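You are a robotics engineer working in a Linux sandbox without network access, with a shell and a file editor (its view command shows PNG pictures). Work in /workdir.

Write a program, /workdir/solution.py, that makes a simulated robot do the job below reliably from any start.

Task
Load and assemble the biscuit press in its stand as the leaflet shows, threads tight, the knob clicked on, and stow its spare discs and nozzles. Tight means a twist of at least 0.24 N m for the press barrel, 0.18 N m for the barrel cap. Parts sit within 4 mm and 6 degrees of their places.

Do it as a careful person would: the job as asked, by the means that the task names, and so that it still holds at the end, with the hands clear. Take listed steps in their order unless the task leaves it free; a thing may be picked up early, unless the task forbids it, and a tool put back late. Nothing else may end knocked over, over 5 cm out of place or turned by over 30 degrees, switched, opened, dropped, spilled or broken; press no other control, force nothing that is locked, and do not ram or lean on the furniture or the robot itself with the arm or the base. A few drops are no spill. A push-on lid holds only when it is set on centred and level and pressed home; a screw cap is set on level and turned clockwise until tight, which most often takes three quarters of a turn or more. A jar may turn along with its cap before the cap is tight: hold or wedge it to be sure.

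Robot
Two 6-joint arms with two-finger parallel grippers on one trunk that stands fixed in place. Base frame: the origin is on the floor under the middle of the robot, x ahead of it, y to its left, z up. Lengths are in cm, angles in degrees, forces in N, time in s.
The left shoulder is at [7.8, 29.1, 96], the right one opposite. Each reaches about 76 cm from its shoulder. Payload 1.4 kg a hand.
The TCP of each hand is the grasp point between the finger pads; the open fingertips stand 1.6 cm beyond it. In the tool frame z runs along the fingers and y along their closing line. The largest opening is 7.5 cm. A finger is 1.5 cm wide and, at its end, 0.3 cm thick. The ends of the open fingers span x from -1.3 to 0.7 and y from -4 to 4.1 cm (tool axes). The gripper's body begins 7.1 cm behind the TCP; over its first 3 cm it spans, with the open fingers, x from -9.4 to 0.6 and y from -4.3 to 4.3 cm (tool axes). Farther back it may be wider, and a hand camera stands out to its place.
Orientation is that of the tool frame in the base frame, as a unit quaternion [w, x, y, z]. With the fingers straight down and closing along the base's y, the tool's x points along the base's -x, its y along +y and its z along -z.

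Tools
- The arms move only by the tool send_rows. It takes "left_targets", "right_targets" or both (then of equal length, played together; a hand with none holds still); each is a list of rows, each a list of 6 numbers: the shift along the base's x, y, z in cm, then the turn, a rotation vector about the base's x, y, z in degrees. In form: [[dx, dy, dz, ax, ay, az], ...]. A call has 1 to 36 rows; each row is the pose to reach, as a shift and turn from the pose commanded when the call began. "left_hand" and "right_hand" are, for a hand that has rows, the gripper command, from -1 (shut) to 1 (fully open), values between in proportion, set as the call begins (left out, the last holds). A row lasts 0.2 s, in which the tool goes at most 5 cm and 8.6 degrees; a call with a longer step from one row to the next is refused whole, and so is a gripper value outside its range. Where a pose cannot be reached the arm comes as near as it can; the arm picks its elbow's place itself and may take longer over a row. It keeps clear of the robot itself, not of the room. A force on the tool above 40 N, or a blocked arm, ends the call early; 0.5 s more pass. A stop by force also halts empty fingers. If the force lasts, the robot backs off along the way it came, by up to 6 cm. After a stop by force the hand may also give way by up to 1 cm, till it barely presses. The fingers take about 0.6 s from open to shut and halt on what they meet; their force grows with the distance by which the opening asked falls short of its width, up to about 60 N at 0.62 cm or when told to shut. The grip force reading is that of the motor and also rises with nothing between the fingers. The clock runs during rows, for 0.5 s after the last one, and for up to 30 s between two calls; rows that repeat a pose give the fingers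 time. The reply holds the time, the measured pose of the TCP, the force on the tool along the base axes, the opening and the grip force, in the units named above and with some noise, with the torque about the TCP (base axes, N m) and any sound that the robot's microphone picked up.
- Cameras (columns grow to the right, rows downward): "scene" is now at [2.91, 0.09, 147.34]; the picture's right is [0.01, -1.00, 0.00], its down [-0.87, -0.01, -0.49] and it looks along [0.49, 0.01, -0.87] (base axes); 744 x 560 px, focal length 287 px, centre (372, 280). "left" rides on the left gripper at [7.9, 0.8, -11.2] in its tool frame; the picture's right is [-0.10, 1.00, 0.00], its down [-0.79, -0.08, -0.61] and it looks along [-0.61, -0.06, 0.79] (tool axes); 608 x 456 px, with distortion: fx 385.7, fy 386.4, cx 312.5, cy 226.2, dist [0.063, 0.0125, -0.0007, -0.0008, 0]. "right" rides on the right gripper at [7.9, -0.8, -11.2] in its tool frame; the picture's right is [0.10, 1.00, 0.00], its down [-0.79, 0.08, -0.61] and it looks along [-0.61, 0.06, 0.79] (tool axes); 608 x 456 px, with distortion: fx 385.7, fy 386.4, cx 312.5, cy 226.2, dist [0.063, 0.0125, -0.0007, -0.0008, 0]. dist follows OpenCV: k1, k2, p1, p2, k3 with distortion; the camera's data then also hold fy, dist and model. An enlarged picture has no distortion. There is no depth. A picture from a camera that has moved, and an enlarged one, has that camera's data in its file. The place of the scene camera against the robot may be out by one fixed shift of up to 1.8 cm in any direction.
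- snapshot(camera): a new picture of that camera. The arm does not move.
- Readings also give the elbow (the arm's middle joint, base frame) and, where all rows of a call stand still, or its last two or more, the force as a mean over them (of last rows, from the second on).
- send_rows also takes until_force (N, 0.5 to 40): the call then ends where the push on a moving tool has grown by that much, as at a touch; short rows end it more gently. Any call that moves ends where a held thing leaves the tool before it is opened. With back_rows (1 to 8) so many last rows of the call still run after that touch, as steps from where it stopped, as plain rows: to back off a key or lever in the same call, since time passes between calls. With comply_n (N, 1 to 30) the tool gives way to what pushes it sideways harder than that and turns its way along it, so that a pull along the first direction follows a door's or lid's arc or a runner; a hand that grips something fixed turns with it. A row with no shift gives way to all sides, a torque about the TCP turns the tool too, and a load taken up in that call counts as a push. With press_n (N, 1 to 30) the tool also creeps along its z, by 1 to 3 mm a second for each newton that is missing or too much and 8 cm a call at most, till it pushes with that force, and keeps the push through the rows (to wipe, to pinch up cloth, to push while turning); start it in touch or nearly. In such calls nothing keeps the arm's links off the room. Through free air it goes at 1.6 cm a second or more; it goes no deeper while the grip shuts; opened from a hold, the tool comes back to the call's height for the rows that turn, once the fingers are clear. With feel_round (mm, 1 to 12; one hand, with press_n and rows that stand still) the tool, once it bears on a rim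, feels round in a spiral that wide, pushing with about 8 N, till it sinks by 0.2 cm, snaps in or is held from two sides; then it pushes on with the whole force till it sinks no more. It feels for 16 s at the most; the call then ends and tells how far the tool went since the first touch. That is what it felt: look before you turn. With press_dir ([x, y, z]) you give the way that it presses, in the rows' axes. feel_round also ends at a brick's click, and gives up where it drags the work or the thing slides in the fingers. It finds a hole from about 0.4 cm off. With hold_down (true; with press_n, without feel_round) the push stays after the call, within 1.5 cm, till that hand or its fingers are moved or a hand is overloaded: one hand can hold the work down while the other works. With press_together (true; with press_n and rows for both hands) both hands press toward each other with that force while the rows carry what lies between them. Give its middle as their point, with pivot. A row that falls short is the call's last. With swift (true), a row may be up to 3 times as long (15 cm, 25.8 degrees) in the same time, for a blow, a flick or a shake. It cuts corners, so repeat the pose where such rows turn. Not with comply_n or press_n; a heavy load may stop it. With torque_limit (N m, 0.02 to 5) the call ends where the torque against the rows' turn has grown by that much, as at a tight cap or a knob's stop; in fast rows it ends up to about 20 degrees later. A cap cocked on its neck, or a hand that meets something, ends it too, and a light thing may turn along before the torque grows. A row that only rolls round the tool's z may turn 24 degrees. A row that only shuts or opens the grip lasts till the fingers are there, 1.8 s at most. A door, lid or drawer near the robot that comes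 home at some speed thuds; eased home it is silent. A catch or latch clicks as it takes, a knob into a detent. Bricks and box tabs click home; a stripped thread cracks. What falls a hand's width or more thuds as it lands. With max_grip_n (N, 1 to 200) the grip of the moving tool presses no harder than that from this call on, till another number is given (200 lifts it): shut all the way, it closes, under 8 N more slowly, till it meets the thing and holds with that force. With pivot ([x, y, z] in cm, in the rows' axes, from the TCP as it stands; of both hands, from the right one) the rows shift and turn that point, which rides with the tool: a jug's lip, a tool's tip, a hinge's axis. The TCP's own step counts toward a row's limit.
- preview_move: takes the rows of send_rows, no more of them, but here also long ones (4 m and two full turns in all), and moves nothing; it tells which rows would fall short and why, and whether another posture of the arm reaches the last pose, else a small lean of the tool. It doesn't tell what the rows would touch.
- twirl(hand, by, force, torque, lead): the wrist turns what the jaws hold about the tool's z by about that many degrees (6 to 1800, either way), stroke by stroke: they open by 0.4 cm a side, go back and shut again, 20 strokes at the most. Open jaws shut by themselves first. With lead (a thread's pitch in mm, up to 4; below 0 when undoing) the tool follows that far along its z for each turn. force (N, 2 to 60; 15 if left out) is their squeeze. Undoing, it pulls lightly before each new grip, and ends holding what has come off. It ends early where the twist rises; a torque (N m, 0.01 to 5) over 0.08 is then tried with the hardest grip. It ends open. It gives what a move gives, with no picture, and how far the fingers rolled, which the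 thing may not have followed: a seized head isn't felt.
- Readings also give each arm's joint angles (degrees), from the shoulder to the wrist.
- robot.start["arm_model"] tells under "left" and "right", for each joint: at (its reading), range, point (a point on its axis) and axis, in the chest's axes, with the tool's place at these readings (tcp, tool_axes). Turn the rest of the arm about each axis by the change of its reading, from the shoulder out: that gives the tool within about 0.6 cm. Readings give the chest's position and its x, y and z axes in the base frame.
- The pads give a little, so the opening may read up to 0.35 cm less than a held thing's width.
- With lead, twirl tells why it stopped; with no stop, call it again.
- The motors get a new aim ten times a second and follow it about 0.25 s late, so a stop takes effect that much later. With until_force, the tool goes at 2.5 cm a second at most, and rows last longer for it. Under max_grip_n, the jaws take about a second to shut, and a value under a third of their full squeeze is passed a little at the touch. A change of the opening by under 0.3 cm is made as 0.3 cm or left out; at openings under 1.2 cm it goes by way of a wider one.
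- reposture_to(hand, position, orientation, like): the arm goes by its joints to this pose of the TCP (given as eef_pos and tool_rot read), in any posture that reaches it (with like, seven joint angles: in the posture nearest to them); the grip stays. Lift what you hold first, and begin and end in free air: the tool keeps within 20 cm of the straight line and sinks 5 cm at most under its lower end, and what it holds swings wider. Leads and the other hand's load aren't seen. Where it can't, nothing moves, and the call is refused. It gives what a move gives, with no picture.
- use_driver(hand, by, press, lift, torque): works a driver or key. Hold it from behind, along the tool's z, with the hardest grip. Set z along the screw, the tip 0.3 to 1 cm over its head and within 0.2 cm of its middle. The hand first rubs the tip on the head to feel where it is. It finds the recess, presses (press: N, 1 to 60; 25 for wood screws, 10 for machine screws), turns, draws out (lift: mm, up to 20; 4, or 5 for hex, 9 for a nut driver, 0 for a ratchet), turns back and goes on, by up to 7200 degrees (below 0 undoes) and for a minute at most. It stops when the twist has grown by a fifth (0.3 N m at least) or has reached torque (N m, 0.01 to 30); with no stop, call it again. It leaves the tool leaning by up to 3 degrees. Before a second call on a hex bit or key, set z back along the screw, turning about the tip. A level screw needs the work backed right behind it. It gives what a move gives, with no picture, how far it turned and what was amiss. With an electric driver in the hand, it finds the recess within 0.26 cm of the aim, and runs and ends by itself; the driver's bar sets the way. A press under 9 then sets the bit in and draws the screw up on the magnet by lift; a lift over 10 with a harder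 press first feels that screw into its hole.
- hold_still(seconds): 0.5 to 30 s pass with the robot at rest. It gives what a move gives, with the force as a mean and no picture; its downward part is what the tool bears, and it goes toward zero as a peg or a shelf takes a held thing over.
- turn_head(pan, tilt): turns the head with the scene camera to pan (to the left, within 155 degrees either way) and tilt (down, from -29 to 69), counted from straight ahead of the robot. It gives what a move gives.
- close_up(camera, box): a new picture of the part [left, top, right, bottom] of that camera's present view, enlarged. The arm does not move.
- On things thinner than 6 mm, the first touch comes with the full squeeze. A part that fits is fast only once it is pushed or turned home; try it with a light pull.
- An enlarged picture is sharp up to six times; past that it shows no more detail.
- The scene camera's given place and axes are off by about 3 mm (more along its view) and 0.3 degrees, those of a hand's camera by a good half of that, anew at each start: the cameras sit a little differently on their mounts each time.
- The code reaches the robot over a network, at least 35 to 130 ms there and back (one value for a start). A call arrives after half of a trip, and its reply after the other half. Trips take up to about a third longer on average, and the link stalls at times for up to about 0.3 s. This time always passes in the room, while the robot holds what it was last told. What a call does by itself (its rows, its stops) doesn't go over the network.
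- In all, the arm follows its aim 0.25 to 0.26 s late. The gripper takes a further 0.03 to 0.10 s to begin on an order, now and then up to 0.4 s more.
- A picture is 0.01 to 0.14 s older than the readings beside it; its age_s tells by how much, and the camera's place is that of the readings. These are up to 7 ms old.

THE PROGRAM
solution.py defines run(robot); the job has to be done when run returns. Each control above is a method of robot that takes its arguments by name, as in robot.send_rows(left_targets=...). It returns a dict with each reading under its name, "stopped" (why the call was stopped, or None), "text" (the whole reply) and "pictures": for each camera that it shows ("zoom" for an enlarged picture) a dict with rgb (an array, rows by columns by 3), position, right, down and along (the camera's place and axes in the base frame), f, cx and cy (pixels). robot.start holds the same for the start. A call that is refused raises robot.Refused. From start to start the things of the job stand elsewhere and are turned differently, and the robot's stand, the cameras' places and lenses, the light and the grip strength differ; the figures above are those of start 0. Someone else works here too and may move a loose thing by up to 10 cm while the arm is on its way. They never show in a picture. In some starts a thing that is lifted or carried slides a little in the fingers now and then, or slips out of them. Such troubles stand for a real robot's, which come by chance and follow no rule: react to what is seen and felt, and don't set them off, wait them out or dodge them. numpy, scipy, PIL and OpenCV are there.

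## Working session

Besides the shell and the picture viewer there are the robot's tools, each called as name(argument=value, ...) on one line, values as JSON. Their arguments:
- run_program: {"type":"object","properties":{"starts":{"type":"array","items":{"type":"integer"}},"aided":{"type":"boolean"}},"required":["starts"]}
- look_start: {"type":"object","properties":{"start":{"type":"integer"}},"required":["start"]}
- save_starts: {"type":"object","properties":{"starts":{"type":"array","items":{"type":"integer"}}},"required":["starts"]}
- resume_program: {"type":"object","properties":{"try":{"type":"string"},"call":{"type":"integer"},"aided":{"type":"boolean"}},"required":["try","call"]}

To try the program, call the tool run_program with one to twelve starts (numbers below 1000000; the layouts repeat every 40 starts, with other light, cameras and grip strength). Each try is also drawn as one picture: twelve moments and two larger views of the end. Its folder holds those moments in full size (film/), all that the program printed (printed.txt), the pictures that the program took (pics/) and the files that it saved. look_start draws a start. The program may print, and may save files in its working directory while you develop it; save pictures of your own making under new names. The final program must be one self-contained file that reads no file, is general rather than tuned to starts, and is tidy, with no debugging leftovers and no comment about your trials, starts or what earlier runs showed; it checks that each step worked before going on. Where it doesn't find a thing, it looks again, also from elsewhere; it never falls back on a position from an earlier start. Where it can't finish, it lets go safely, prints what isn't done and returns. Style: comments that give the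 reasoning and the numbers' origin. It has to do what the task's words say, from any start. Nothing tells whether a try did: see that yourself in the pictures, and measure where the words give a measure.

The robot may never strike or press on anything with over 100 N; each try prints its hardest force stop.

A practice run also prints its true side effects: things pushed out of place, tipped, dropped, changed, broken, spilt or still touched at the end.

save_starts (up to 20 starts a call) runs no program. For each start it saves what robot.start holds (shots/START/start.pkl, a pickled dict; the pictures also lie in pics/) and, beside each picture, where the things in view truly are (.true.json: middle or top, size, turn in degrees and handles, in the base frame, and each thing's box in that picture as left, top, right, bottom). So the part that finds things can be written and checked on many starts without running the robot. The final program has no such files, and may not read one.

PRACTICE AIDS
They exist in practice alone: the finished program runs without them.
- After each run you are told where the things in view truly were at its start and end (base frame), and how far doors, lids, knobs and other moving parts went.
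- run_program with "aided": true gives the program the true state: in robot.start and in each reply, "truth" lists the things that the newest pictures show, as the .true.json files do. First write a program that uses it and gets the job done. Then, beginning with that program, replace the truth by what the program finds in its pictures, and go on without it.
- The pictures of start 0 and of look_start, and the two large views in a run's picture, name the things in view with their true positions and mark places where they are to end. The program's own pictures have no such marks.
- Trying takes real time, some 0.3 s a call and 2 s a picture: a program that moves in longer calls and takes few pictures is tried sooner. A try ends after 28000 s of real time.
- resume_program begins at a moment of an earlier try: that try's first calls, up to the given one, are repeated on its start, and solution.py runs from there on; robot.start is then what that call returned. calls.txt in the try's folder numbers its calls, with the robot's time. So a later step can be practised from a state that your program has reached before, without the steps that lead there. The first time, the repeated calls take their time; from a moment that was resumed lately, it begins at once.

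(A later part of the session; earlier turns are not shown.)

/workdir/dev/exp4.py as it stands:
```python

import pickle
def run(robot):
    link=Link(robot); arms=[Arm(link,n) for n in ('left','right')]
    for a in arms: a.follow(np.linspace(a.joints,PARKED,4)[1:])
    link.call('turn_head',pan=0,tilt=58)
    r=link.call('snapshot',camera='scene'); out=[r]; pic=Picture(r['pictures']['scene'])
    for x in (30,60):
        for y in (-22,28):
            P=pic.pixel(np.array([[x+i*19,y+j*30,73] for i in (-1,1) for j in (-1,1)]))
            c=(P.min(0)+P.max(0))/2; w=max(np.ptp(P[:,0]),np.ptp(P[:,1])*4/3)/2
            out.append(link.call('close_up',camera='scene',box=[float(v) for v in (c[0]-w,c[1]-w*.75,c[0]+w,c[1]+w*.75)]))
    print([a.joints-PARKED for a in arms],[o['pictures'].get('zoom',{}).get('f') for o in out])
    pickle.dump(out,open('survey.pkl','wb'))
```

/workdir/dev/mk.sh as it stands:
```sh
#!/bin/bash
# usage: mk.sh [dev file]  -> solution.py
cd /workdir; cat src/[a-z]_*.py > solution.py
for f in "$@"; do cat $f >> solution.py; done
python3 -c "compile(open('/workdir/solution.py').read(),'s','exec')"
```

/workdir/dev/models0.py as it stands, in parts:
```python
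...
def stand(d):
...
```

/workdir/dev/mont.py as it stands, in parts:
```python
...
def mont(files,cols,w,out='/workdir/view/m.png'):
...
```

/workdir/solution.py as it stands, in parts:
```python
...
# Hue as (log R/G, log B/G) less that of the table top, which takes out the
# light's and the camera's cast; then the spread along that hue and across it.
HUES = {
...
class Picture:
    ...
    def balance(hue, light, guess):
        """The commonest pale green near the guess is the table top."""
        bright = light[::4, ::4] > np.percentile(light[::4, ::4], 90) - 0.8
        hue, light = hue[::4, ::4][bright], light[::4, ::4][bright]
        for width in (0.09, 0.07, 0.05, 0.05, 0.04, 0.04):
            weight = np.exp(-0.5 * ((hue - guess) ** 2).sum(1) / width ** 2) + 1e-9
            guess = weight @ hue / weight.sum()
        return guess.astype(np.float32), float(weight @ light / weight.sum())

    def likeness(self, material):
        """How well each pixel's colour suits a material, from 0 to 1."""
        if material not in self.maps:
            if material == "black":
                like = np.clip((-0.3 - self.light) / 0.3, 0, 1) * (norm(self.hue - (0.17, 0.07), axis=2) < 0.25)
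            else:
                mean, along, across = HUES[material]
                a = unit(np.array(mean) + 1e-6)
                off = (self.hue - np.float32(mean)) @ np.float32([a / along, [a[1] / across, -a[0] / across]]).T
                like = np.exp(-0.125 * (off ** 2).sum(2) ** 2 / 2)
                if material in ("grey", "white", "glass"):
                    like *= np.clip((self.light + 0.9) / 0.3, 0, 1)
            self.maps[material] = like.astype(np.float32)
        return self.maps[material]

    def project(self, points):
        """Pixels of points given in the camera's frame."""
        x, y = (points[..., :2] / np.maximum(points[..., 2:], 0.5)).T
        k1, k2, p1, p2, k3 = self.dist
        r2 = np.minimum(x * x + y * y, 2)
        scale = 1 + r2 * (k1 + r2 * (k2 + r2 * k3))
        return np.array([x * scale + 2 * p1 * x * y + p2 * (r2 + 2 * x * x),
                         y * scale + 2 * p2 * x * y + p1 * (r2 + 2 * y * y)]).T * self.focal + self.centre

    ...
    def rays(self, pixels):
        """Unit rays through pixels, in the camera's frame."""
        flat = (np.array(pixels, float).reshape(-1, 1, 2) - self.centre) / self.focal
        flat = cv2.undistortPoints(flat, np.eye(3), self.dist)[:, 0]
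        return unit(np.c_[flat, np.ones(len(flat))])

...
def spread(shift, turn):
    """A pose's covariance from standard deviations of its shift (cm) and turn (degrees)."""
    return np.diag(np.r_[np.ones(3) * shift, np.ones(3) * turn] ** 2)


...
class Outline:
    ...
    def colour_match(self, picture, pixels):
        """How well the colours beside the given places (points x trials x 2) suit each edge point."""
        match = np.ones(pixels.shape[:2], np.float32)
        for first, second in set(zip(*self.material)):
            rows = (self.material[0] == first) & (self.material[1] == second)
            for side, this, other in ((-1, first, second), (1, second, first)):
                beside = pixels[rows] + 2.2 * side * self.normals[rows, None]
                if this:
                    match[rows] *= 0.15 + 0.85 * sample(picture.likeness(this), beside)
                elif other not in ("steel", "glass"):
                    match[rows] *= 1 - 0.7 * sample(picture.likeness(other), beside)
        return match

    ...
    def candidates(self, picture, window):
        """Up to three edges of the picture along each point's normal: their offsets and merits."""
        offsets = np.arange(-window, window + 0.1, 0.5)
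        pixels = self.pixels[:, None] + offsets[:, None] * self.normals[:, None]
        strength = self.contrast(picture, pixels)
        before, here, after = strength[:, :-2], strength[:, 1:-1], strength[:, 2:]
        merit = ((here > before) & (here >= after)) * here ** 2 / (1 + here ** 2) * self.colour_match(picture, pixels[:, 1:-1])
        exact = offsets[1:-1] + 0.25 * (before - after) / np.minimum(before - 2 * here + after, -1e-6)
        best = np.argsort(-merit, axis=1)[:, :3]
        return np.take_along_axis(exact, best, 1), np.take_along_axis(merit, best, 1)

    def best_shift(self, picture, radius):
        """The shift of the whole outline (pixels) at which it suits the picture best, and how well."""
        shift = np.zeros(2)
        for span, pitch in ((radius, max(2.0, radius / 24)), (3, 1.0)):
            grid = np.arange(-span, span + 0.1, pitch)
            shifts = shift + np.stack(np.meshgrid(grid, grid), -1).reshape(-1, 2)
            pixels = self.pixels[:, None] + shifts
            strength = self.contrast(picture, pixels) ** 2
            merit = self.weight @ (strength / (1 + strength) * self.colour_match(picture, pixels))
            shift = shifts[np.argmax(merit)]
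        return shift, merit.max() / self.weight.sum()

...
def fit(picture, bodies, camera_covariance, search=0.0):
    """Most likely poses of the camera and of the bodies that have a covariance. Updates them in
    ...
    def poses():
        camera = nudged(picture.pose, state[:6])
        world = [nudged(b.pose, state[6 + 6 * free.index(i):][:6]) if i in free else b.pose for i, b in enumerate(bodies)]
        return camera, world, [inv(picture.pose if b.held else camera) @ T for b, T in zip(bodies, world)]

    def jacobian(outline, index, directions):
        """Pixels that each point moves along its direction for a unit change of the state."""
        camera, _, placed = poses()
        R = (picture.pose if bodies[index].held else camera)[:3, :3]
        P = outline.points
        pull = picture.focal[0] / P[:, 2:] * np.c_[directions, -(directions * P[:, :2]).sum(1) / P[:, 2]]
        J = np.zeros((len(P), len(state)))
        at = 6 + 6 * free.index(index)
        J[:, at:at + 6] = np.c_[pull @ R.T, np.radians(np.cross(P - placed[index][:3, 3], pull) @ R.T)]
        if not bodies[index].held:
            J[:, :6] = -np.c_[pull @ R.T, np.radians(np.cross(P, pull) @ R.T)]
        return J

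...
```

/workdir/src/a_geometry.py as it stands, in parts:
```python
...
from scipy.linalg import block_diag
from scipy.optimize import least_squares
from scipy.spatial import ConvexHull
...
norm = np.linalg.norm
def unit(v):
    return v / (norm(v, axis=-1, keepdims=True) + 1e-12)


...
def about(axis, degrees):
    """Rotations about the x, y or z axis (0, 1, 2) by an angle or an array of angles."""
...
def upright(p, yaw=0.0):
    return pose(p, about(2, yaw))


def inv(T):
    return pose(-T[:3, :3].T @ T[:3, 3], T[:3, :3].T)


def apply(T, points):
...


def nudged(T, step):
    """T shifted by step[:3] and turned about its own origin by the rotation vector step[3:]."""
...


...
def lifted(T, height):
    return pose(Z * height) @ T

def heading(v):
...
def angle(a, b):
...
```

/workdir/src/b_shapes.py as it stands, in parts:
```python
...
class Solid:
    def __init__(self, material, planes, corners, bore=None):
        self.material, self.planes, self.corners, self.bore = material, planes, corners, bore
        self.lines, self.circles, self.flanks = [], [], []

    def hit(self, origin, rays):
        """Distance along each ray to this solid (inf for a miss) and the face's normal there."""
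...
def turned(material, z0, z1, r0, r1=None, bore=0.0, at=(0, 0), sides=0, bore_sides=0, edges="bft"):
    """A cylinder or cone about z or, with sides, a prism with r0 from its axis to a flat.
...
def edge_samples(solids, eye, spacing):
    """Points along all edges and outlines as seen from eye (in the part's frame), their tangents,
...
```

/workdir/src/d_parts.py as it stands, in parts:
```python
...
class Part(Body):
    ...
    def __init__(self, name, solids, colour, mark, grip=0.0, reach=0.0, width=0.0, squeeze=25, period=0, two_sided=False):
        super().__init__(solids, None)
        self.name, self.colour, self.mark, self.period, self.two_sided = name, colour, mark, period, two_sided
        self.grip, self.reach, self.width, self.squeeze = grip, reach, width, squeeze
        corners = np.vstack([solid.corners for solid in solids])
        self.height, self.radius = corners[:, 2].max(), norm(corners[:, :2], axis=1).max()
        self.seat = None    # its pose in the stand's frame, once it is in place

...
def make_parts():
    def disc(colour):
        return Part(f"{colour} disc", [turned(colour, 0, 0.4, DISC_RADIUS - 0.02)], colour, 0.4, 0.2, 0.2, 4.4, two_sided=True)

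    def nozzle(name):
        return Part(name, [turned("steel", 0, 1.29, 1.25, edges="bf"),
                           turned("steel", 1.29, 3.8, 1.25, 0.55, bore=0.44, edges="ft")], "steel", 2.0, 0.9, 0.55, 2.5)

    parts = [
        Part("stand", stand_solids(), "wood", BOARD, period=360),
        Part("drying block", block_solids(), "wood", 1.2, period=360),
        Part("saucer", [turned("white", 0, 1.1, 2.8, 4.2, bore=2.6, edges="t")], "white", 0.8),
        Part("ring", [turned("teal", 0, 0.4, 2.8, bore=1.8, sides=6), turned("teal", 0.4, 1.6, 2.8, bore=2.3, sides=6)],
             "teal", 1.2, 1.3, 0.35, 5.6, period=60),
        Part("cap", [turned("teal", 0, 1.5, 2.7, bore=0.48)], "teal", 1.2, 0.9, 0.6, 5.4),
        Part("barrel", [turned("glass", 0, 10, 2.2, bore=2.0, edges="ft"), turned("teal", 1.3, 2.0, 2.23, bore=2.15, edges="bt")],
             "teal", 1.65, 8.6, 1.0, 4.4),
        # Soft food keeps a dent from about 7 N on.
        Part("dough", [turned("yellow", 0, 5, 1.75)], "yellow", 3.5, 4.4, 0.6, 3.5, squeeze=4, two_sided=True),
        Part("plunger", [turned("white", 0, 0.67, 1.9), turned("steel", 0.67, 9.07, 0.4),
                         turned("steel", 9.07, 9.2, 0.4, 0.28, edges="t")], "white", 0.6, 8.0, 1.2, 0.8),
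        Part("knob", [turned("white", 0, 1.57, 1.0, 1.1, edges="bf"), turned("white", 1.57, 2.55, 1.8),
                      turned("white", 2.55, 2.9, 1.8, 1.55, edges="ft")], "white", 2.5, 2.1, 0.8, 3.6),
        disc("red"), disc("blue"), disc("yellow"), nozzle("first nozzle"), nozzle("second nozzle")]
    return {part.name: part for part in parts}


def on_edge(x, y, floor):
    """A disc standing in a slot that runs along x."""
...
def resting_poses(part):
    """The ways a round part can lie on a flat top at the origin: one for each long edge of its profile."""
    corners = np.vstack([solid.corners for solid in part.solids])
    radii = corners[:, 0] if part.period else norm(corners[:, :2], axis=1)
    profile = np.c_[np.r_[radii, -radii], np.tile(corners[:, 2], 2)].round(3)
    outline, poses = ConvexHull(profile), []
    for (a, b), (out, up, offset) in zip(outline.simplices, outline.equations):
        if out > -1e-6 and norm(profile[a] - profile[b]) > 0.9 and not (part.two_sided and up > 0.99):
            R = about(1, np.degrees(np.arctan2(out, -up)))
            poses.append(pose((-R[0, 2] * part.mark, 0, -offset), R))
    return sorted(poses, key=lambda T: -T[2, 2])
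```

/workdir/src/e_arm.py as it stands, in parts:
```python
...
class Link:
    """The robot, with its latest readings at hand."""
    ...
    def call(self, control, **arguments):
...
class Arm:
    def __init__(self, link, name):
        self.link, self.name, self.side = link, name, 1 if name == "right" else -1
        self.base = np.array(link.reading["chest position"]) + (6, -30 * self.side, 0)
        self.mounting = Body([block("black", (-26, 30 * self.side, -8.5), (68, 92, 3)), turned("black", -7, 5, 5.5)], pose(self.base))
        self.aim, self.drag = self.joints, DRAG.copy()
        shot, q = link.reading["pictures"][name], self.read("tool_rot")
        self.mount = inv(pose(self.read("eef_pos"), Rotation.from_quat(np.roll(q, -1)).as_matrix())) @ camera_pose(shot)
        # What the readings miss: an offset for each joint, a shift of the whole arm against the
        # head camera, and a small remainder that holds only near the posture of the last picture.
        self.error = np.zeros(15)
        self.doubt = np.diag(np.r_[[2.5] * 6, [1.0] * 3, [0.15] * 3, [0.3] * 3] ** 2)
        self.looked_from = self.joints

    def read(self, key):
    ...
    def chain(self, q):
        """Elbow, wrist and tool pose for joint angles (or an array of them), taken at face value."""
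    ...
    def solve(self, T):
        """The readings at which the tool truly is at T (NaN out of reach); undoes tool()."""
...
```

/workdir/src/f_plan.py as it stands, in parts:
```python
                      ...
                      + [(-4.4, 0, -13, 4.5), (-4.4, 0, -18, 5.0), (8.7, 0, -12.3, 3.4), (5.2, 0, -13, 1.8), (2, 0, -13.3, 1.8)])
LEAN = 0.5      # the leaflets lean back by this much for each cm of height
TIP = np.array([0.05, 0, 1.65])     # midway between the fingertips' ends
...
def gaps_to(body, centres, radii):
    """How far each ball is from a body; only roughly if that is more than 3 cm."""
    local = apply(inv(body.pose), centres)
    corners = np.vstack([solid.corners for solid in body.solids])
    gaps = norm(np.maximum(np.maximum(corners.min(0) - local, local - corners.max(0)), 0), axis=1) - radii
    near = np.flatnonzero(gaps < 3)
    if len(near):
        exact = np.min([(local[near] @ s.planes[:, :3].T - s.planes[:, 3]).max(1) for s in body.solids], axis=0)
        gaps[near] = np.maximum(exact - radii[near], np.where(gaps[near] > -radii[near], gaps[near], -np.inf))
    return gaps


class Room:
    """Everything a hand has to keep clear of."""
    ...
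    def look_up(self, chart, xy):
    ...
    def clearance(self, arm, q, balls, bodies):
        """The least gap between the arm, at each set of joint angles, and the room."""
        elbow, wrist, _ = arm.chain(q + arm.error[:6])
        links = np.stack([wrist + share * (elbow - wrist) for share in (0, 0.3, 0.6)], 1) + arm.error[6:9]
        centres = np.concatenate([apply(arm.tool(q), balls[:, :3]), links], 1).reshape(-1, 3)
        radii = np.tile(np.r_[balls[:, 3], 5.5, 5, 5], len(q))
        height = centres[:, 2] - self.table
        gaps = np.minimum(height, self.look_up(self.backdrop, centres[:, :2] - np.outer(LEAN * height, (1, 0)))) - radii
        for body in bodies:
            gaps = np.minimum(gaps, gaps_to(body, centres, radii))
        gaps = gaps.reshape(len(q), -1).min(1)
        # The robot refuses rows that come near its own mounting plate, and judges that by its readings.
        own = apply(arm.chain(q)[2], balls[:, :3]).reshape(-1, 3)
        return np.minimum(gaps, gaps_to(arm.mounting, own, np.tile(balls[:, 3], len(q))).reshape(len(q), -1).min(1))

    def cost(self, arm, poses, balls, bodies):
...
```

```bash
cd /workdir; cat > src/c_vision.py <<'E'

# ---------------------------------------------------------------------------
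# Vision. A part's model is projected into a picture and moved until its edges
# lie on edges of the picture that have the right colours on both sides.
# ---------------------------------------------------------------------------

# Hue as (log R/G, log B/G) less that of the table top, which takes out the
# light's and the camera's cast; then the spread along that hue and across it.
HUES = {
    "table": ((0.0, 0.0), 0.06, 0.06),
    "wood": ((0.48, -0.38), 0.19, 0.09),
    "grey": ((0.16, 0.08), 0.08, 0.07),
    "white": ((0.20, 0.04), 0.09, 0.07),
    "glass": ((0.12, 0.08), 0.07, 0.06),
    "steel": ((0.06, 0.02), 0.16, 0.12),
    "teal": ((-0.75, 0.08), 0.33, 0.13),
    "red": ((1.25, 0.05), 0.36, 0.17),
    "yellow": ((0.33, -0.85), 0.27, 0.12),
    "blue": ((-0.30, 0.62), 0.27, 0.17),
}
TABLE_HUE = np.array([-0.15, -0.07])    # the table top under neutral light


def camera_pose(shot):
    axes = np.array([shot["right"], shot["down"], shot["along"]]).T
    return pose(shot["position"], Rotation.from_matrix(axes).as_matrix())


class Picture:
    def __init__(self, shot, table_hue=TABLE_HUE, shrink=1):
        self.shot, self.pose = shot, camera_pose(shot)
        self.focal = np.array([shot["f"], shot.get("fy", shot["f"])]) / shrink
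        self.centre = np.array([shot["cx"], shot["cy"]]) / shrink - 0.5     # pixel indices count from its middle
        self.dist = np.array(shot.get("dist", np.zeros(5)), float)
        rgb = cv2.resize(np.asarray(shot["rgb"], np.float32), None, fx=1 / shrink, fy=1 / shrink, interpolation=cv2.INTER_AREA)
        self.rgb = cv2.GaussianBlur(rgb, (0, 0), 0.8)
        self.size = np.array(self.rgb.shape[1::-1])
        logs = np.log(self.rgb + 6)
        hue = logs[..., [0, 2]] - logs[..., [1]]
        self.table_hue, table_light = self.balance(hue, logs[..., 1], table_hue)
        self.hue, self.light = hue - self.table_hue, logs[..., 1] - table_light
        self.maps, self.shrunk = {}, {1: self}

    @staticmethod
    def balance(hue, light, guess):
        """The commonest pale green near the guess is the table top."""
        bright = light[::4, ::4] > np.percentile(light[::4, ::4], 90) - 0.8
        hue, light = hue[::4, ::4][bright], light[::4, ::4][bright]
        for width in (0.09, 0.07, 0.05, 0.05, 0.04, 0.04):
            weight = np.exp(-0.5 * ((hue - guess) ** 2).sum(1) / width ** 2) + 1e-9
            guess = weight @ hue / weight.sum()
        return guess.astype(np.float32), float(weight @ light / weight.sum())

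    def coarse(self, body):
        """This picture shrunk until the body is some 50 pixels across, for searching."""
        radius = np.ptp(body.corners, axis=0).max() / 2 * self.focal[0] / norm(body.pose[:3, 3] - self.pose[:3, 3])
        shrink = 4 if radius > 110 else 2 if radius > 45 else 1
        if shrink not in self.shrunk:
            self.shrunk[shrink] = Picture(self.shot, self.table_hue, shrink)
        self.shrunk[shrink].pose = self.pose
        return self.shrunk[shrink]

    def likeness(self, material):
        """How well each pixel's colour suits a material, from 0 to 1."""
        if material not in self.maps:
            if material == "black":
                like = np.clip((-0.3 - self.light) / 0.3, 0, 1) * (norm(self.hue - (0.17, 0.07), axis=2) < 0.3)
            else:
                mean, along, across = HUES[material]
                a = unit(np.array(mean) + 1e-6)
                off = (self.hue - np.float32(mean)) @ np.float32([a / along, [a[1] / across, -a[0] / across]]).T
                like = np.exp(-(off ** 2).sum(2) ** 2 / 16)
                if material in ("grey", "white", "glass"):
                    like *= np.clip((self.light + 0.9) / 0.3, 0, 1)
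            self.maps[material] = like.astype(np.float32)
        return self.maps[material]

    def project(self, points):
        """Pixels of points given in the camera's frame."""
        x, y = (points[..., :2] / np.maximum(points[..., 2:], 0.5)).T
        k1, k2, p1, p2, k3 = self.dist
        r2 = np.minimum(x * x + y * y, 2)
        scale = 1 + r2 * (k1 + r2 * (k2 + r2 * k3))
        return np.array([x * scale + 2 * p1 * x * y + p2 * (r2 + 2 * x * x),
                         y * scale + 2 * p2 * x * y + p1 * (r2 + 2 * y * y)]).T * self.focal + self.centre

    def pixel(self, points):
        return self.project(apply(inv(self.pose), points))

    def rays(self, pixels):
        """Unit rays through pixels, in the camera's frame."""
        flat = (np.array(pixels, float).reshape(-1, 1, 2) - self.centre) / self.focal
        flat = cv2.undistortPoints(flat, np.eye(3), self.dist)[:, 0]
        return unit(np.c_[flat, np.ones(len(flat))])

    def at_height(self, pixels, z):
        rays = self.rays(pixels) @ self.pose[:3, :3].T
        return self.pose[:3, 3] + rays * (z - self.pose[2, 3]) / np.minimum(rays[:, 2:], -0.05)


def sample(image, pixels):
    pixels = np.ascontiguousarray(pixels, np.float32)
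    return cv2.remap(image, pixels, None, cv2.INTER_LINEAR, borderMode=cv2.BORDER_REPLICATE)


def spread(shift, turn):
    """A pose's covariance from standard deviations of its shift (cm) and turn (degrees)."""
    return np.diag(np.r_[np.ones(3) * shift, np.ones(3) * turn] ** 2)


EXACT = spread(1e-3, 1e-3)


class Body:
    """A shape at a pose. A held one rides with the camera, so the camera's error does not move it."""

    def __init__(self, solids, T, held=False):
        self.solids, self.pose, self.held = solids, T, held
        self.corners = np.vstack([solid.corners for solid in solids])


def cast(placed, rays):
    """For rays from the camera and (solids, pose in the camera's frame) pairs:
    the distance, the pair's index, the material and the normal of the nearest hit."""
    depth, owner = np.full(len(rays), np.inf), np.full(len(rays), -1)
    material, normal = np.full(len(rays), "", "U8"), np.zeros((len(rays), 3))
    for index, (solids, T) in enumerate(placed):
        eye, local = inv(T)[:3, 3], rays @ T[:3, :3]
        for solid in solids:
            to_middle = solid.middle - eye
            near = np.flatnonzero(to_middle @ to_middle - (local @ to_middle) ** 2 < solid.radius ** 2)
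            if len(near):
                distance, facing = solid.hit(eye, local[near])
                wins = distance < depth[near]
                near = near[wins]
                depth[near], owner[near], material[near] = distance[wins], index, solid.material
                normal[near] = facing[wins] @ T[:3, :3].T
    return depth, owner, material, normal


class Outline:
    """The visible edge points of the first placed body, with the material on either side of each."""

    def __init__(self, picture, placed, most=600):
        solids, T = placed[0]
        spacing = max(4 * norm(T[:3, 3]) / picture.focal[0], 0.12)
        points, tangents, smooth = edge_samples(solids, inv(T)[:3, 3], spacing)
        points, tangents = apply(T, points), tangents @ T[:3, :3].T
        pixels = picture.project(points)
        keep = (points[:, 2] > 3) & (pixels > 5).all(1) & (pixels < picture.size - 6).all(1)
        points, tangents, smooth, pixels = points[keep], tangents[keep], smooth[keep], pixels[keep]
        across = unit(np.cross(points, tangents))
        normals = unit(picture.project(points + 0.01 * across) - pixels)
        along = unit(picture.project(points + 0.01 * tangents) - pixels)
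        normals = unit(normals - along * (normals * along).sum(1, keepdims=True))

        # One ray to each point tells whether it is in sight; one to either side what borders on it.
        reach, offset = norm(points, axis=1), 1.6 / picture.focal[0]
        rays = unit(np.vstack([unit(points) + side * offset * across for side in (-1, 1, 0)]))
        depth, owner, material, facing = (a.reshape(3, len(points), *a.shape[1:]) for a in cast(placed, rays))
        in_sight = depth[2] > reach - 0.08
        covered = (depth[:2] < reach - np.where(owner[:2] == 0, np.where(smooth, 2.0, 0.8), 0.15)).any(0)
        own = (owner[:2] == 0) & (depth[:2] < reach + 0.8)
        crease = ((facing[0] * facing[1]).sum(1) < 0.7) | ~own.all(0) | (material[0] != material[1])
        keep = np.flatnonzero(in_sight & ~covered & own.any(0) & crease)
        self.length = len(keep) * spacing
        keep = keep[np.linspace(0, len(keep) - 1, min(most, len(keep))).astype(int)]
        self.points, self.pixels, self.normals, self.material = points[keep], pixels[keep], normals[keep], material[:2, keep]
        # A mere change of shading is a weaker clue than a change of colour.
        self.weight = np.where(self.material[0] == self.material[1], 0.4, 1.0)

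    def colour_match(self, picture, pixels):
        """How well the colours beside the given places (points x trials x 2) suit each edge point."""
        match = np.ones(pixels.shape[:2], np.float32)
        for first, second in set(zip(*self.material)):
            rows = (self.material[0] == first) & (self.material[1] == second)
            for side, this, other in ((-1, first, second), (1, second, first)):
                beside = pixels[rows] + 2.2 * side * self.normals[rows, None]
                if this:
                    match[rows] *= 0.15 + 0.85 * sample(picture.likeness(this), beside)
                elif other not in ("steel", "glass"):
                    match[rows] *= 1 - 0.7 * sample(picture.likeness(other), beside)
        return match

    def contrast(self, picture, pixels):
        """Strength of the picture's edge across the outline at the given places; 1 is a faint edge."""
        n = self.normals[:, None]
        t = n[..., ::-1] * (1, -1)
        step = sum(sample(picture.rgb, pixels + 0.7 * n + k * t) - sample(picture.rgb, pixels - 0.7 * n + k * t)
                   for k in (-1.5, 0, 1.5))
        return norm(step, axis=2) / (0.1 * sample(picture.rgb, pixels).mean(2) + 5)

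    def candidates(self, picture, window):
        """Up to three edges of the picture along each point's normal: their offsets and merits."""
        offsets = np.arange(-window, window + 0.1, 0.5)
        pixels = self.pixels[:, None] + offsets[:, None] * self.normals[:, None]
        strength = self.contrast(picture, pixels)
        before, here, after = strength[:, :-2], strength[:, 1:-1], strength[:, 2:]
        merit = ((here > before) & (here >= after)) * here ** 2 / (1 + here ** 2) * self.colour_match(picture, pixels[:, 1:-1])
        exact = offsets[1:-1] + 0.25 * (before - after) / np.minimum(before - 2 * here + after, -1e-6)
        best = np.argsort(-merit, axis=1)[:, :3]
        return np.take_along_axis(exact, best, 1), np.take_along_axis(merit, best, 1)

    def best_shift(self, picture, radius):
        """The shift of the whole outline (pixels) at which it suits the picture best, and how well."""
        shift = np.zeros(2)
        for span, pitch in ((radius, max(2.5, radius / 20)), (2, 1.0)):
            grid = np.arange(-span, span + 0.1, pitch)
            shifts = shift + np.stack(np.meshgrid(grid, grid), -1).reshape(-1, 2)
            pixels = self.pixels[:, None] + shifts
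            strength = self.contrast(picture, pixels) ** 2
            merit = self.weight @ (strength / (1 + strength) * self.colour_match(picture, pixels))
            shift = shifts[np.argmax(merit)]
        return shift, merit.max() / self.weight.sum()


class Fit:
    """The most likely poses of a body and of the camera, given a picture and how sure both were before.
    score: the share of the body's outline that the picture bears out; seen: that outline's length in cm."""

    def __init__(self, picture, body, covariance, others, camera_covariance=EXACT):
        self.picture, self.body, self.others, self.start = picture, body, others, (picture.pose, body.pose)
        self.prior = self.information = np.linalg.inv(block_diag(camera_covariance, covariance))
        self.state, self.score, self.seen = np.zeros(12), 0.0, 0.0

    @property
    def camera(self):
        return nudged(self.start[0], self.state[:6])

    @property
    def camera_covariance(self):
        return np.linalg.inv(self.information)[:6, :6]

    @property
    def pose(self):
        return nudged(self.start[1], self.state[6:])

    def placed(self):
        views = inv(self.camera), inv(self.start[0])
        return [(b.solids, views[b.held] @ T) for b, T in [(self.body, self.pose)] + [(b, b.pose) for b in self.others]]

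    def jacobian(self, picture, P, directions):
        """Pixels that each point moves along its direction for a unit change of the state."""
        R = self.camera[:3, :3]
        pull = picture.focal[0] / P[:, 2:] * np.c_[directions, -(directions * P[:, :2]).sum(1) / P[:, 2]]
        arms = P, P - apply(inv(self.camera), self.pose[:3, 3])
        camera, body = (np.c_[pull @ R.T, np.radians(np.cross(arm, pull) @ R.T)] for arm in arms)
        return np.c_[-camera, body]

    def slide(self, reach):
        """Slides the whole outline up to reach (cm) across the picture to where it suits best."""
        picture = self.picture.coarse(self.body)
        outline = Outline(picture, self.placed(), 110)
        if len(outline.points) >= 8:
            shift, self.score = outline.best_shift(picture, reach * picture.focal[0] / outline.points[:, 2].mean())
            J = np.array([self.jacobian(picture, outline.points, np.tile(d, (len(outline.points), 1))).mean(0) for d in np.eye(2)])
            self.state += np.linalg.solve(self.prior + J.T @ J, J.T @ shift - self.prior @ self.state)
        return self

    def refine(self):
        coarse = self.picture.coarse(self.body)
        for picture, window, widths in ((coarse, 8, (4, 3, 2, 1.5)), (coarse, 4, (2, 1.5, 1)),
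                                        (self.picture, 6, (3, 2, 1.5, 1)), (self.picture, 3, (1, 0.7, 0.7, 0.6))):
            outline = Outline(picture, self.placed())
            self.score, self.seen = 0.0, outline.length
            if len(outline.points) < 8:
                break
            J, change = self.jacobian(picture, outline.points, outline.normals), np.zeros(12)
            offsets, merits = outline.candidates(picture, window)
            for width in widths:
                vote = merits * np.exp(-0.5 * ((offsets - (J @ change)[:, None]) / width) ** 2)
                share = vote / (vote.sum(1, keepdims=True) + 0.15)
                trust = share.sum(1) * outline.weight / max(width, 1.0) ** 2
                target = (share * offsets).sum(1) / (share.sum(1) + 1e-9)
                self.information = self.prior + J.T @ (J * trust[:, None])
                change = np.linalg.solve(self.information, J.T @ (trust * target) - self.prior @ self.state)
            self.state += change
            support = (merits * (np.abs(offsets - (J @ change)[:, None]) < 1.3)).max(1)
            self.score = support @ outline.weight / outline.weight.sum()
        self.score *= np.sqrt(self.filled())
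        return self

    def filled(self):
        """How well the picture's colours within the outline suit the body's materials."""
        placed = self.placed()
        pixels = self.picture.project(apply(placed[0][1], self.body.corners))
        low, high = np.clip([pixels.min(0), pixels.max(0)], 0, self.picture.size - 1)
        grid = np.stack(np.meshgrid(*np.linspace(low, high, 22).T), -1).reshape(-1, 2)
        _, owner, material, _ = cast(placed, self.picture.rays(grid))
        like = [sample(self.picture.likeness(m), grid[None, (owner == 0) & (material == m)])[0]
                for m in set(material[owner == 0]) - {"glass"}]
        return np.concatenate(like).mean() if like else 0.5
E
python3 - <<'E'
s=open('/workdir/src/b_shapes.py').read()
s=s.replace('''        self.lines, self.circles, self.flanks = [], [], []
''','''        self.middle = corners.mean(0)
        self.radius = norm(corners - self.middle, axis=1).max()
        self.lines, self.circles, self.flanks = [], [], []
''')
open('/workdir/src/b_shapes.py','w').write(s)
s=open('/workdir/src/d_parts.py').read()
s=s.replace('''        corners = np.vstack([solid.corners for solid in solids])
        self.height, self.radius = corners[:, 2].max(), norm(corners[:, :2], axis=1).max()
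''','''        self.height, self.radius = self.corners[:, 2].max(), norm(self.corners[:, :2], axis=1).max()
''')
s=s.replace('''    corners = np.vstack([solid.corners for solid in part.solids])
    radii = corners[:, 0] if part.period else norm(corners[:, :2], axis=1)
    profile = np.c_[np.r_[radii, -radii], np.tile(corners[:, 2], 2)].round(3)
''','''    radii = part.corners[:, 0] if part.period else norm(part.corners[:, :2], axis=1)
    profile = np.c_[np.r_[radii, -radii], np.tile(part.corners[:, 2], 2)].round(3)
''')
s=s.replace('''            R = about(1, np.degrees(np.arctan2(out, -up)))
            poses.append(pose((-R[0, 2] * part.mark, 0, -offset), R))
''','''            R = about(1, np.degrees(np.arctan2(out, -up)))
            if all(angle(R[:, 2], T[:3, 2]) > 8 for T in poses):
                poses.append(pose((-R[0, 2] * part.mark, 0, -offset), R))
''')
open('/workdir/src/d_parts.py','w').write(s)
s=open('/workdir/src/f_plan.py').read()
s=s.replace('''    corners = np.vstack([solid.corners for solid in body.solids])
    gaps = norm(np.maximum(np.maximum(corners.min(0) - local, local - corners.max(0)), 0), axis=1) - radii
''','''    gaps = norm(np.maximum(np.maximum(body.corners.min(0) - local, local - body.corners.max(0)), 0), axis=1) - radii
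''')
s=s.replace('''        own = apply(arm.chain(q)[2], balls[:, :3]).reshape(-1, 3)
        return np.minimum(gaps, gaps_to(arm.mounting, own, np.tile(balls[:, 3], len(q))).reshape(len(q), -1).min(1))
''','''        own = apply(arm.chain(q)[2], GUARD_BALLS[:, :3]) - arm.base
        to_plate = np.hypot(np.maximum(own[..., 0] - 8, 0), own[..., 2] + 10)
        to_turret = np.hypot(np.maximum(norm(own[..., :2], axis=-1) - 5, 0), np.maximum(np.abs(own[..., 2] + 5) - 2, 0))
        return np.minimum(gaps, (np.minimum(to_plate, to_turret) - GUARD_BALLS[:, 3]).min(1) * 3)
''')
s=s.replace('''LEAN = 0.5''','''# The room that the robot keeps round the hand against its own body, as preview_move shows it.
GUARD_BALLS = np.array([(-1, 0, -6, 9.3), (-4.1, 0, -11.3, 11.6), (8.3, 0, -12, 4.8)])
LEAN = 0.5''')
open('/workdir/src/f_plan.py','w').write(s)
s=open('/workdir/src/e_arm.py').read()
s=''.join(l for l in s.splitlines(True) if 'self.mounting =' not in l)
open('/workdir/src/e_arm.py','w').write(s)
E
cat > src/g_survey.py <<'E'

# ---------------------------------------------------------------------------
# Finding things: the head camera maps the table, the hand cameras look closely.
# ---------------------------------------------------------------------------

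FOUND = 0.42            # a fit with a lower score shows something else
USUAL_TABLE = 73.0      # only where the search begins: the stand's apparent size gives the true height


def lying(shift, turn=10.0, lean=0.3):
    """Covariance of a thing on a level top: free to slide and turn, not to rise."""
    return spread((shift, shift, 0.03 + 0.02 * lean), (lean, lean, turn))


def neighbours(picture, body, bodies):
    """Those bodies that may hide this one in the picture or border on it."""
    def cone(b):
        to_middle = apply(b.pose, b.corners.mean(0)) - picture.pose[:3, 3]
        return to_middle, np.degrees(norm(np.ptp(b.corners, axis=0)) / 2 / norm(to_middle))
    direction, width = cone(body)
    return [b for b in bodies if b is not body and (b.held or angle(cone(b)[0], direction) < width + cone(b)[1] + 4)]


def covered_by(picture, bodies, margin):
    """Mask of the pixels that show these bodies, grown by margin pixels."""
    mask = np.zeros(picture.size[::-1], np.uint8)
    for body in bodies:
        for solid in body.solids:
            corners = apply(inv(picture.pose) @ body.pose, solid.corners)
            if corners[:, 2].max() > 1:
                cv2.fillConvexPoly(mask, cv2.convexHull(picture.project(corners).clip(-3000, 3000).astype(np.int32)), 1)
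    return cv2.dilate(mask, np.ones((2 * margin + 1,) * 2, np.uint8)) > 0


def search(picture, part, rests, room, bodies, masked, tries=4):
    """Fits of a part in each of its resting poses at the spots of its colour, best first."""
    columns, rows = np.meshgrid(*[np.arange(0, n, 4) for n in picture.size])
    grid = np.stack([columns, rows], -1)
    ground = picture.at_height(grid, room.table).reshape(*rows.shape, 3)
    free = (room.look_up(room.backdrop, ground[..., :2]) > 0) & ~covered_by(picture, masked, 2)[rows, columns]
    heat = picture.likeness(part.colour)
    if part.colour == "steel":      # it mirrors the table, so only its edges give it away
        heat = heat * np.clip(np.hypot(*np.gradient(picture.light)) * 25 - 0.4, 0, 1)
    heat = cv2.blur(heat, (4, 4))[rows, columns] * free
    scale = picture.focal[0] / 4 / np.median(norm(ground - picture.pose[:3, 3], axis=2))
    size = min(part.radius, 4.5) * scale
    heat, fits = cv2.GaussianBlur(heat, (0, 0), 0.75 * size), []
    for _ in range(tries):
        peak = np.unravel_index(heat.argmax(), heat.shape)
        if heat[peak] < 0.025:
            break
        heat[norm(grid - grid[peak], axis=2) < 4 * 1.8 * size] = 0
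        trials = []
        for rest in rests:
            level = abs(rest[2, 2]) > 0.999
            spot = picture.at_height(grid[peak], room.table + apply(rest, Z * part.mark)[2])[0]
            for yaw in np.arange(0, max(part.period, 1) if level else 360, 10 if level else 15):
                body = Body(part.solids, upright((*spot[:2], room.table), yaw) @ rest)
                trials.append(Fit(picture, body, lying(3, 10, 0.3 if level else 3), neighbours(picture, body, bodies))
                              .slide(min(0.6 * part.radius, 2.2) + 0.6))
        fits += [fit.refine() for fit in sorted(trials, key=lambda f: -f.score)[:3] if fit.score > 0.2]
    return sorted(fits, key=lambda fit: -fit.score * min(fit.seen / (4 * part.radius), 1))


def chart_table(room, picture, bodies):
    """Marks from an overview where the table is bare, and where it ends at a leaflet or the wall."""
    cells = np.stack(np.meshgrid(*map(np.arange, room.SHAPE), indexing="ij"), -1) * room.CELL + room.CORNER
    pixels = picture.pixel(np.c_[cells.reshape(-1, 2), np.full(cells[..., 0].size, room.table)]).reshape(cells.shape)
    top = ((norm(picture.hue, axis=2) < 0.1) & (picture.light > -0.7)).astype(np.float32)
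    top = cv2.morphologyEx((sample(top, pixels) > 0.5).astype(np.uint8), cv2.MORPH_OPEN, np.ones((3, 5), np.uint8))
    top |= sample(covered_by(picture, bodies, 4).astype(np.float32), pixels) > 0.5
    top = cv2.morphologyEx(top, cv2.MORPH_CLOSE, np.ones((7, 7), np.uint8))
    _, labels, stats, _ = cv2.connectedComponentsWithStats(top)
    top = labels == 1 + stats[1:, cv2.CC_STAT_AREA].argmax()
    in_front = np.maximum.accumulate(top[::-1], axis=0)[::-1] | ~top.any(0)
    room.bare = distance_transform_edt(top) * room.CELL
    room.backdrop = distance_transform_edt(in_front, (0.89, 1)) * room.CELL
E
sed -i 's/^from scipy.optimize import least_squares/from scipy.ndimage import distance_transform_edt/' src/a_geometry.py
cat > dev/lib.py <<'E'
import glob,pickle,sys,time,json
for _f in sorted(glob.glob('/workdir/src/[a-z]_*.py')): exec(compile(open(_f).read(),_f,'exec'))
sys.path.insert(0,'/workdir/dev')
from mont import mont
np.set_printoptions(precision=2,suppress=True,linewidth=200)
exec(open('/workdir/dev/draw.py').read())
class Fake:
    def __init__(s,n): s.start=pickle.load(open(f'/workdir/shots/{n}/start.pkl','rb'))
def load_log(n): return pickle.load(open(glob.glob(f'/workdir/runs/{n:03d}_*')[0]+'/log.pkl','rb'))
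E
cat > dev/draw.py <<'E'

def overlay(fits,scale=1,crop=True,pad=30):
    pic=fits[0].picture
    im=cv2.resize(np.asarray(pic.shot['rgb'],np.uint8),None,fx=scale,fy=scale,interpolation=cv2.INTER_CUBIC); allp=[]
    for f in fits:
        o=Outline(pic,f.placed())
        if not len(o.points): continue
        off,mer=o.candidates(pic,3); ok=(mer*(abs(off)<1.3)).max(1)
        for p,k in zip(o.pixels,ok):
            cv2.circle(im,tuple(int(v) for v in np.round(((p+.5)*scale-.5)*8)),6,(0,255,0) if k>0.5 else (255,255,0) if k>0.15 else (255,0,255),-1,cv2.LINE_AA,3)
        allp.append(o.pixels)
    if crop and allp:
        P=np.vstack(allp);c=(P.min(0)+P.max(0))/2;w=max(np.ptp(P[:,0])/2+pad,(np.ptp(P[:,1])/2+pad)*4/3)
        im=cv2.getRectSubPix(im,(int(2*w*scale),int(1.5*w*scale)),tuple(float(v) for v in c*scale))
    return im
TRUE_NAMES={'press stand':['stand'],'six-sided end ring':['ring'],'chilled dough roll':['dough'],'plunger':['plunger'],'piping nozzle':['first nozzle','second nozzle'],'press barrel':['barrel'],'barrel cap':['cap'],'plunger knob':['knob'],'saucer':['saucer'],'drying block':['drying block'],'pattern disc':['red disc','blue disc','yellow disc']}
def truth_error(part,truth):
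    c=[np.array(t['centre']) for t in truth if part.name in TRUE_NAMES.get(t['name'],[])]
    return min((part.middle-x for x in c),key=norm) if c else np.full(3,np.nan)
E
```

```text
(no output)
```

```bash
cd /workdir; cat > src/h_world.py <<'E'


class World:
    """What is known of the room, and the looks that keep it up to date."""

    def __init__(self, robot):
        self.link, self.parts = Link(robot), make_parts()
        self.arms = [Arm(self.link, name) for name in ("left", "right")]
        self.room, self.stand, self.hues = Room(self.parts), self.parts["stand"], {}

    def picture(self, camera, box=None):
        if box is None:
            shot = self.link.call("snapshot", camera=camera)["pictures"][camera]
        else:
            shot = self.link.call("close_up", camera=camera, box=[float(edge) for edge in box])["pictures"]["zoom"]
        picture = Picture(shot, self.hues.get(camera, TABLE_HUE))
        self.hues.setdefault(camera, picture.table_hue)
        return picture

    def enlarged(self, overview, centre, half):
        """The head camera's close-up of the table within half (cm, along x and y) of a point."""
        corners = overview.pixel([(centre[0] + i * half[0], centre[1] + j * half[1], self.room.table) for i in (-1, 1) for j in (-1, 1)])
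        size = np.minimum(max(np.ptp(corners, axis=0) / (4, 3)) * np.array([4, 3]), overview.size)
        low = np.clip((corners.min(0) + corners.max(0) - size) / 2, 0, overview.size - size)
        return self.picture("scene", [*low, *(low + size)])

    def best_fit(self, pictures, part, rests):
        bodies = self.room.bodies(part)
        masked = [body for body in bodies if body.name != "saucer"]
        fits = [fit for picture in pictures for fit in search(picture, part, rests, self.room, bodies, masked)[:1]]
        fit = max(fits, key=lambda f: f.score * min(f.seen / (4 * part.radius), 1), default=None)
        return fit if fit and fit.score > FOUND and fit.seen > 2 * part.radius else None

    def survey(self):
        """Finds the table and all parts with the head camera, the arms swung out of its way."""
        room, parts = self.room, self.parts
        self.link.call("turn_head", pan=0, tilt=58)
        overview, room.table = self.picture("scene"), USUAL_TABLE
        chart_table(room, overview, [])
        # The arms reach the table from 15 to 75 cm ahead and some 50 cm to either side.
        tiles = [self.enlarged(overview, (x, y), (19, 30)) for x in (30, 60) for y in (-22, 28)]
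        fit = self.best_fit(tiles, self.stand, [pose()])
        self.stand.pose = fit.pose
        fit = Fit(fit.picture, self.stand, spread(3, (0.2, 0.2, 3)), []).refine()
        self.stand.pose, room.table = upright(fit.pose[:3, 3], heading(fit.pose[:3, 0])), fit.pose[2, 3]
        self.log("stand", fit)
        for name in ("drying block", "dough", "ring", "cap", "barrel", "plunger", "knob", "first nozzle", "second nozzle"):
            rests = resting_poses(parts[name])[1:2] if name == "barrel" else [pose(Z * 0.4 * (name == "dough"))]
            fit = self.best_fit(tiles, parts[name], rests)
            self.log(name, fit)
            if fit:
                parts[name].pose = fit.pose
                if name == "dough":
                    parts["saucer"].pose = lifted(fit.pose, -0.4)
        chart_table(room, overview, room.bodies())
E
cat > dev/an14.py <<'E'
exec(open('dev/lib.py').read())
class Replay:
    def __init__(s,n):
        s.start=Fake(n).start; s.S=pickle.load(open(glob.glob(f'/workdir/runs/*_start{n}/survey.pkl')[-1],'rb')); s.truth=s.start['truth'] if 'truth' in s.start else []
        s.truth=sum([x['truth'] for x in s.S],[]); s.k=0
    def turn_head(s,**k): return {}
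    def snapshot(s,**k): return s.S[0]
    def close_up(s,**k): s.k+=1; return s.S[s.k]
ims=[]
for n in map(int,sys.argv[1:]):
    r=Replay(n); w=World(r); t0=time.time(); F={}
    w.log=lambda name,fit: F.__setitem__(name,fit)
    w.survey(); off=truth_error(w.stand,r.truth)
    print(n,f'{time.time()-t0:.0f}s table {w.room.table:.1f}',' '.join(f"{k[:4]}:{f.score:.2f}/{norm((truth_error(w.parts[k],r.truth)-off)[:2]):.1f}" if f else f'{k[:4]}:NONE' for k,f in F.items()))
    ims+=[overlay([f],2,pad=12) for f in F.values() if f]
    ims.append(np.dstack([np.clip(w.room.backdrop*25,0,255),np.clip(w.room.bare*50,0,255),w.room.bare*0]).astype(np.uint8)[::-1,::-1])
mont(ims[:44],11 if len(ims)>22 else 6,150 if len(ims)>22 else 240)
E
python3 dev/an14.py 0 1 2 3
```

```text
0 14s table 73.3 stan:0.75/0.0 dryi:0.61/nan doug:0.42/0.1 ring:0.80/0.1 cap:0.78/0.2 barr:0.52/0.2 plun:NONE knob:NONE firs:0.82/45.7 seco:0.63/28.6
1 14s table 73.5 stan:0.77/0.0 dryi:0.57/nan doug:0.46/0.2 ring:0.75/0.2 cap:0.81/0.2 barr:0.57/0.1 plun:0.46/59.1 knob:NONE firs:0.69/31.8 seco:0.63/53.1
2 14s table 74.2 stan:0.77/0.0 dryi:NONE doug:0.45/0.0 ring:0.79/0.1 cap:0.83/0.1 barr:0.57/0.0 plun:NONE knob:NONE firs:0.67/14.5 seco:0.63/59.6
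3 14s table 73.2 stan:0.77/0.0 dryi:NONE doug:0.53/0.1 ring:0.73/0.1 cap:0.78/0.1 barr:0.64/0.5 plun:NONE knob:NONE firs:0.74/48.1 seco:0.78/42.3
```

```bash
cd /workdir; cat > dev/an15.py <<'E'
exec(open('dev/lib.py').read())
def true_bodies(truth):
    P=make_parts(); out=[]; seen=set()
    for t in truth:
        key=(t['name'],tuple(np.round(t['centre'])))
        if key in seen or t['name'] not in TRUE_NAMES or t['name']=='pattern disc': continue
        seen.add(key); p=make_parts()[TRUE_NAMES[t['name']][0]]; c=np.array(t['centre'])
        if p.name=='barrel': R=about(2,t['yaw'])@about(1,90); p.pose=pose(c-5*R[:,2]-[0,0,0.05],R)
        else: p.pose=upright([c[0],c[1],73.4 if p.name=='dough' else 73],t['yaw'])
        out.append(p)
        if p.name=='stand':pass
    if not any(p.name=='drying block' for p in out): return out
    B=[p for p in out if p.name=='drying block'][0].pose
    for c,T in (('red',pose((*PEDESTAL,2.2))),('yellow',on_edge(*BLOCK_SLOTS[0],1.2)),('blue',on_edge(*BLOCK_SLOTS[1],1.2))):
        p=P[c+' disc']; p.pose=B@T; out.append(p)
    return out
if __name__=='__main__':
  st={}
  for f in sorted(glob.glob('/workdir/runs/*/survey.pkl')):
    n=int(f.split('start')[1].split('/')[0]); S=pickle.load(open(f,'rb'))
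    tr=sum([x['truth'] for x in S],[])
    for j in glob.glob(f'/workdir/shots/{n}/pics/*.true.json'):
        d=json.load(open(j)); tr+=d if isinstance(d,list) else [v for v in d.values() if isinstance(v,list)][0]
    B=true_bodies(tr); stand=[b for b in B if b.name=='stand'][0]
    ov=Picture(S[0]['pictures']['scene']); pics=[Picture(x['pictures']['zoom'],ov.table_hue) for x in S[1:]]
    fit=max([Fit(p,stand,EXACT,[],spread(1,0.2)).slide(2.5).refine() for p in pics],key=lambda f:f.score*f.seen)
    C=fit.camera@inv(fit.picture.pose)
    for p in pics:
        p.pose=C@p.pose
        grid=np.stack(np.meshgrid(np.arange(0,744,2),np.arange(0,560,2)),-1)
        _,owner,mat,_=cast([(b.solids,inv(p.pose)@b.pose) for b in B],p.rays(grid)); owner=owner.reshape(280,372); mat=mat.reshape(280,372)
        for i,b in enumerate(B):
            for m in set(mat[owner==i]):
                k=cv2.erode(((owner==i)&(mat==m)).astype(np.uint8),np.ones((3,3)))>0
                if k.sum()>8: st.setdefault((str(m),b.name),[]).append(np.c_[p.hue[::2,::2][k],p.light[::2,::2][k]])
  for k in sorted(st):
    A=np.vstack([a[np.linspace(0,len(a)-1,200).astype(int)] for a in st[k]]); q=np.percentile(A,[5,50,95],axis=0); print(k,len(st[k]),'R',q[:,0],'B',q[:,1],'L',q[:,2])
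E
python3 dev/an15.py
```

```text
('blue', 'blue disc') 6 R [-0.45 -0.3   0.03] B [0.15 0.43 0.5 ] L [-0.99 -0.66 -0.27]
('glass', 'barrel') 8 R [-0.04  0.06  0.1 ] B [0.   0.04 0.05] L [-0.19 -0.01  0.19]
('grey', 'stand') 14 R [-0.02  0.01  0.11] B [-0.01  0.02  0.06] L [-0.1   0.01  0.19]
('red', 'red disc') 6 R [0.63 0.98 1.02] B [-0.3  -0.11 -0.08] L [-1.13 -0.79 -0.55]
('steel', 'first nozzle') 17 R [-0.13 -0.11  0.01] B [-0.08 -0.05 -0.01] L [-0.54 -0.21  0.04]
('steel', 'plunger') 7 R [-0.03  0.03  0.12] B [-0.02 -0.    0.05] L [-0.51 -0.24  0.03]
('teal', 'barrel') 7 R [-0.86 -0.68 -0.45] B [0.03 0.06 0.07] L [-0.28 -0.15  0.04]
('teal', 'cap') 7 R [-0.78 -0.72 -0.57] B [0.02 0.06 0.07] L [-0.8  -0.13 -0.01]
('teal', 'ring') 6 R [-0.98 -0.7  -0.54] B [0.03 0.06 0.07] L [-0.96 -0.48 -0.04]
('white', 'knob') 7 R [-0.03  0.06  0.12] B [-0.06  0.01  0.06] L [0.21 0.39 0.54]
('white', 'plunger') 7 R [0.06 0.11 0.13] B [-0.    0.01  0.05] L [-0.35  0.31  0.39]
('white', 'saucer') 14 R [0.02 0.06 0.14] B [-0.09 -0.04  0.01] L [-0.19  0.13  0.33]
('wood', 'drying block') 6 R [0.18 0.24 0.28] B [-0.42 -0.36 -0.3 ] L [-0.77 -0.33 -0.02]
('wood', 'stand') 16 R [0.18 0.25 0.35] B [-0.41 -0.33 -0.28] L [-0.82 -0.28 -0.  ]
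('yellow', 'dough') 14 R [0.08 0.15 0.25] B [-0.57 -0.51 -0.42] L [-0.41  0.1   0.36]
('yellow', 'yellow disc') 6 R [0.13 0.24 0.27] B [-1.48 -1.21 -0.66] L [-0.65 -0.29  0.22]
```

```bash
cd /workdir; python3 - <<'E'
import re
s=open('src/c_vision.py').read()
a=s.index('HUES = {'); b=s.index('TABLE_HUE =')
s=s[:a]+'''HUES = {
    "wood": ((0.33, -0.38), 0.13, 0.065),
    "grey": ((0.08, 0.04), 0.07, 0.06),
    "white": ((0.12, 0.01), 0.065, 0.06),
    "glass": ((0.08, 0.04), 0.07, 0.05),
    "steel": ((-0.03, -0.02), 0.13, 0.10),
    "teal": ((-0.80, 0.06), 0.27, 0.10),
    "red": ((1.10, -0.05), 0.32, 0.16),
    "dough": ((0.19, -0.60), 0.16, 0.07),
    "yellow": ((0.28, -1.20), 0.35, 0.12),
    "blue": ((-0.33, 0.52), 0.22, 0.14),
}
'''+s[b:]
s=s.replace('''                if material in ("grey", "white", "glass"):
                    like *= np.clip((self.light + 0.9) / 0.3, 0, 1)
''','''                if material in ("grey", "white", "glass"):      # as neutral as the black fingers, but far brighter
                    like *= np.clip((self.light + 0.9) / 0.3, 0, 1)
                if material == "white":
                    like *= np.clip(0.7 + self.light * 1.2, 0.7, 1)
''')
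open('src/c_vision.py','w').write(s)
s=open('src/d_parts.py').read()
s=s.replace('[turned("yellow", 0, 5, 1.75)], "yellow"','[turned("dough", 0, 5, 1.75)], "dough"')
open('src/d_parts.py','w').write(s)
s=open('src/g_survey.py').read()
s=s.replace('''    heat = cv2.blur(heat, (4, 4))[rows, columns] * free
''','''    if part.colour == "white":
        heat = heat * np.clip(picture.light * 5 - 0.4, 0, 1)
    heat = cv2.blur(heat, (4, 4))[rows, columns] * free
''')
open('src/g_survey.py','w').write(s)
s=open('dev/an14.py').read()
s=s.replace("s.k=0\n","""s.k=0
        for j in glob.glob(f'/workdir/shots/{n}/pics/*.true.json'):
            d=json.load(open(j)); s.truth+=d if isinstance(d,list) else [v for v in d.values() if isinstance(v,list)][0]
""")
open('dev/an14.py','w').write(s)
E
python3 dev/an14.py 0 1 2 3
```

```text
0 17s table 73.3 stan:0.83/0.0 dryi:0.48/0.1 doug:0.61/0.1 ring:0.89/0.1 cap:0.84/0.2 barr:0.66/0.1 plun:NONE knob:NONE firs:0.80/46.1 seco:0.61/32.7
1 16s table 73.5 stan:0.73/0.0 dryi:0.51/70.5 doug:0.76/0.2 ring:0.82/0.2 cap:0.89/0.2 barr:0.64/0.1 plun:NONE knob:0.58/0.2 firs:0.70/53.1 seco:0.56/42.8
2 16s table 74.1 stan:0.79/0.0 dryi:NONE doug:0.69/0.0 ring:0.85/0.1 cap:0.93/0.1 barr:0.69/0.0 plun:0.73/0.2 knob:NONE firs:0.59/20.0 seco:0.57/43.3
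3 16s table 73.2 stan:0.77/0.0 dryi:NONE doug:0.83/0.1 ring:0.79/0.1 cap:0.84/0.1 barr:0.77/0.1 plun:NONE knob:NONE firs:0.65/67.1 seco:0.71/42.2
```

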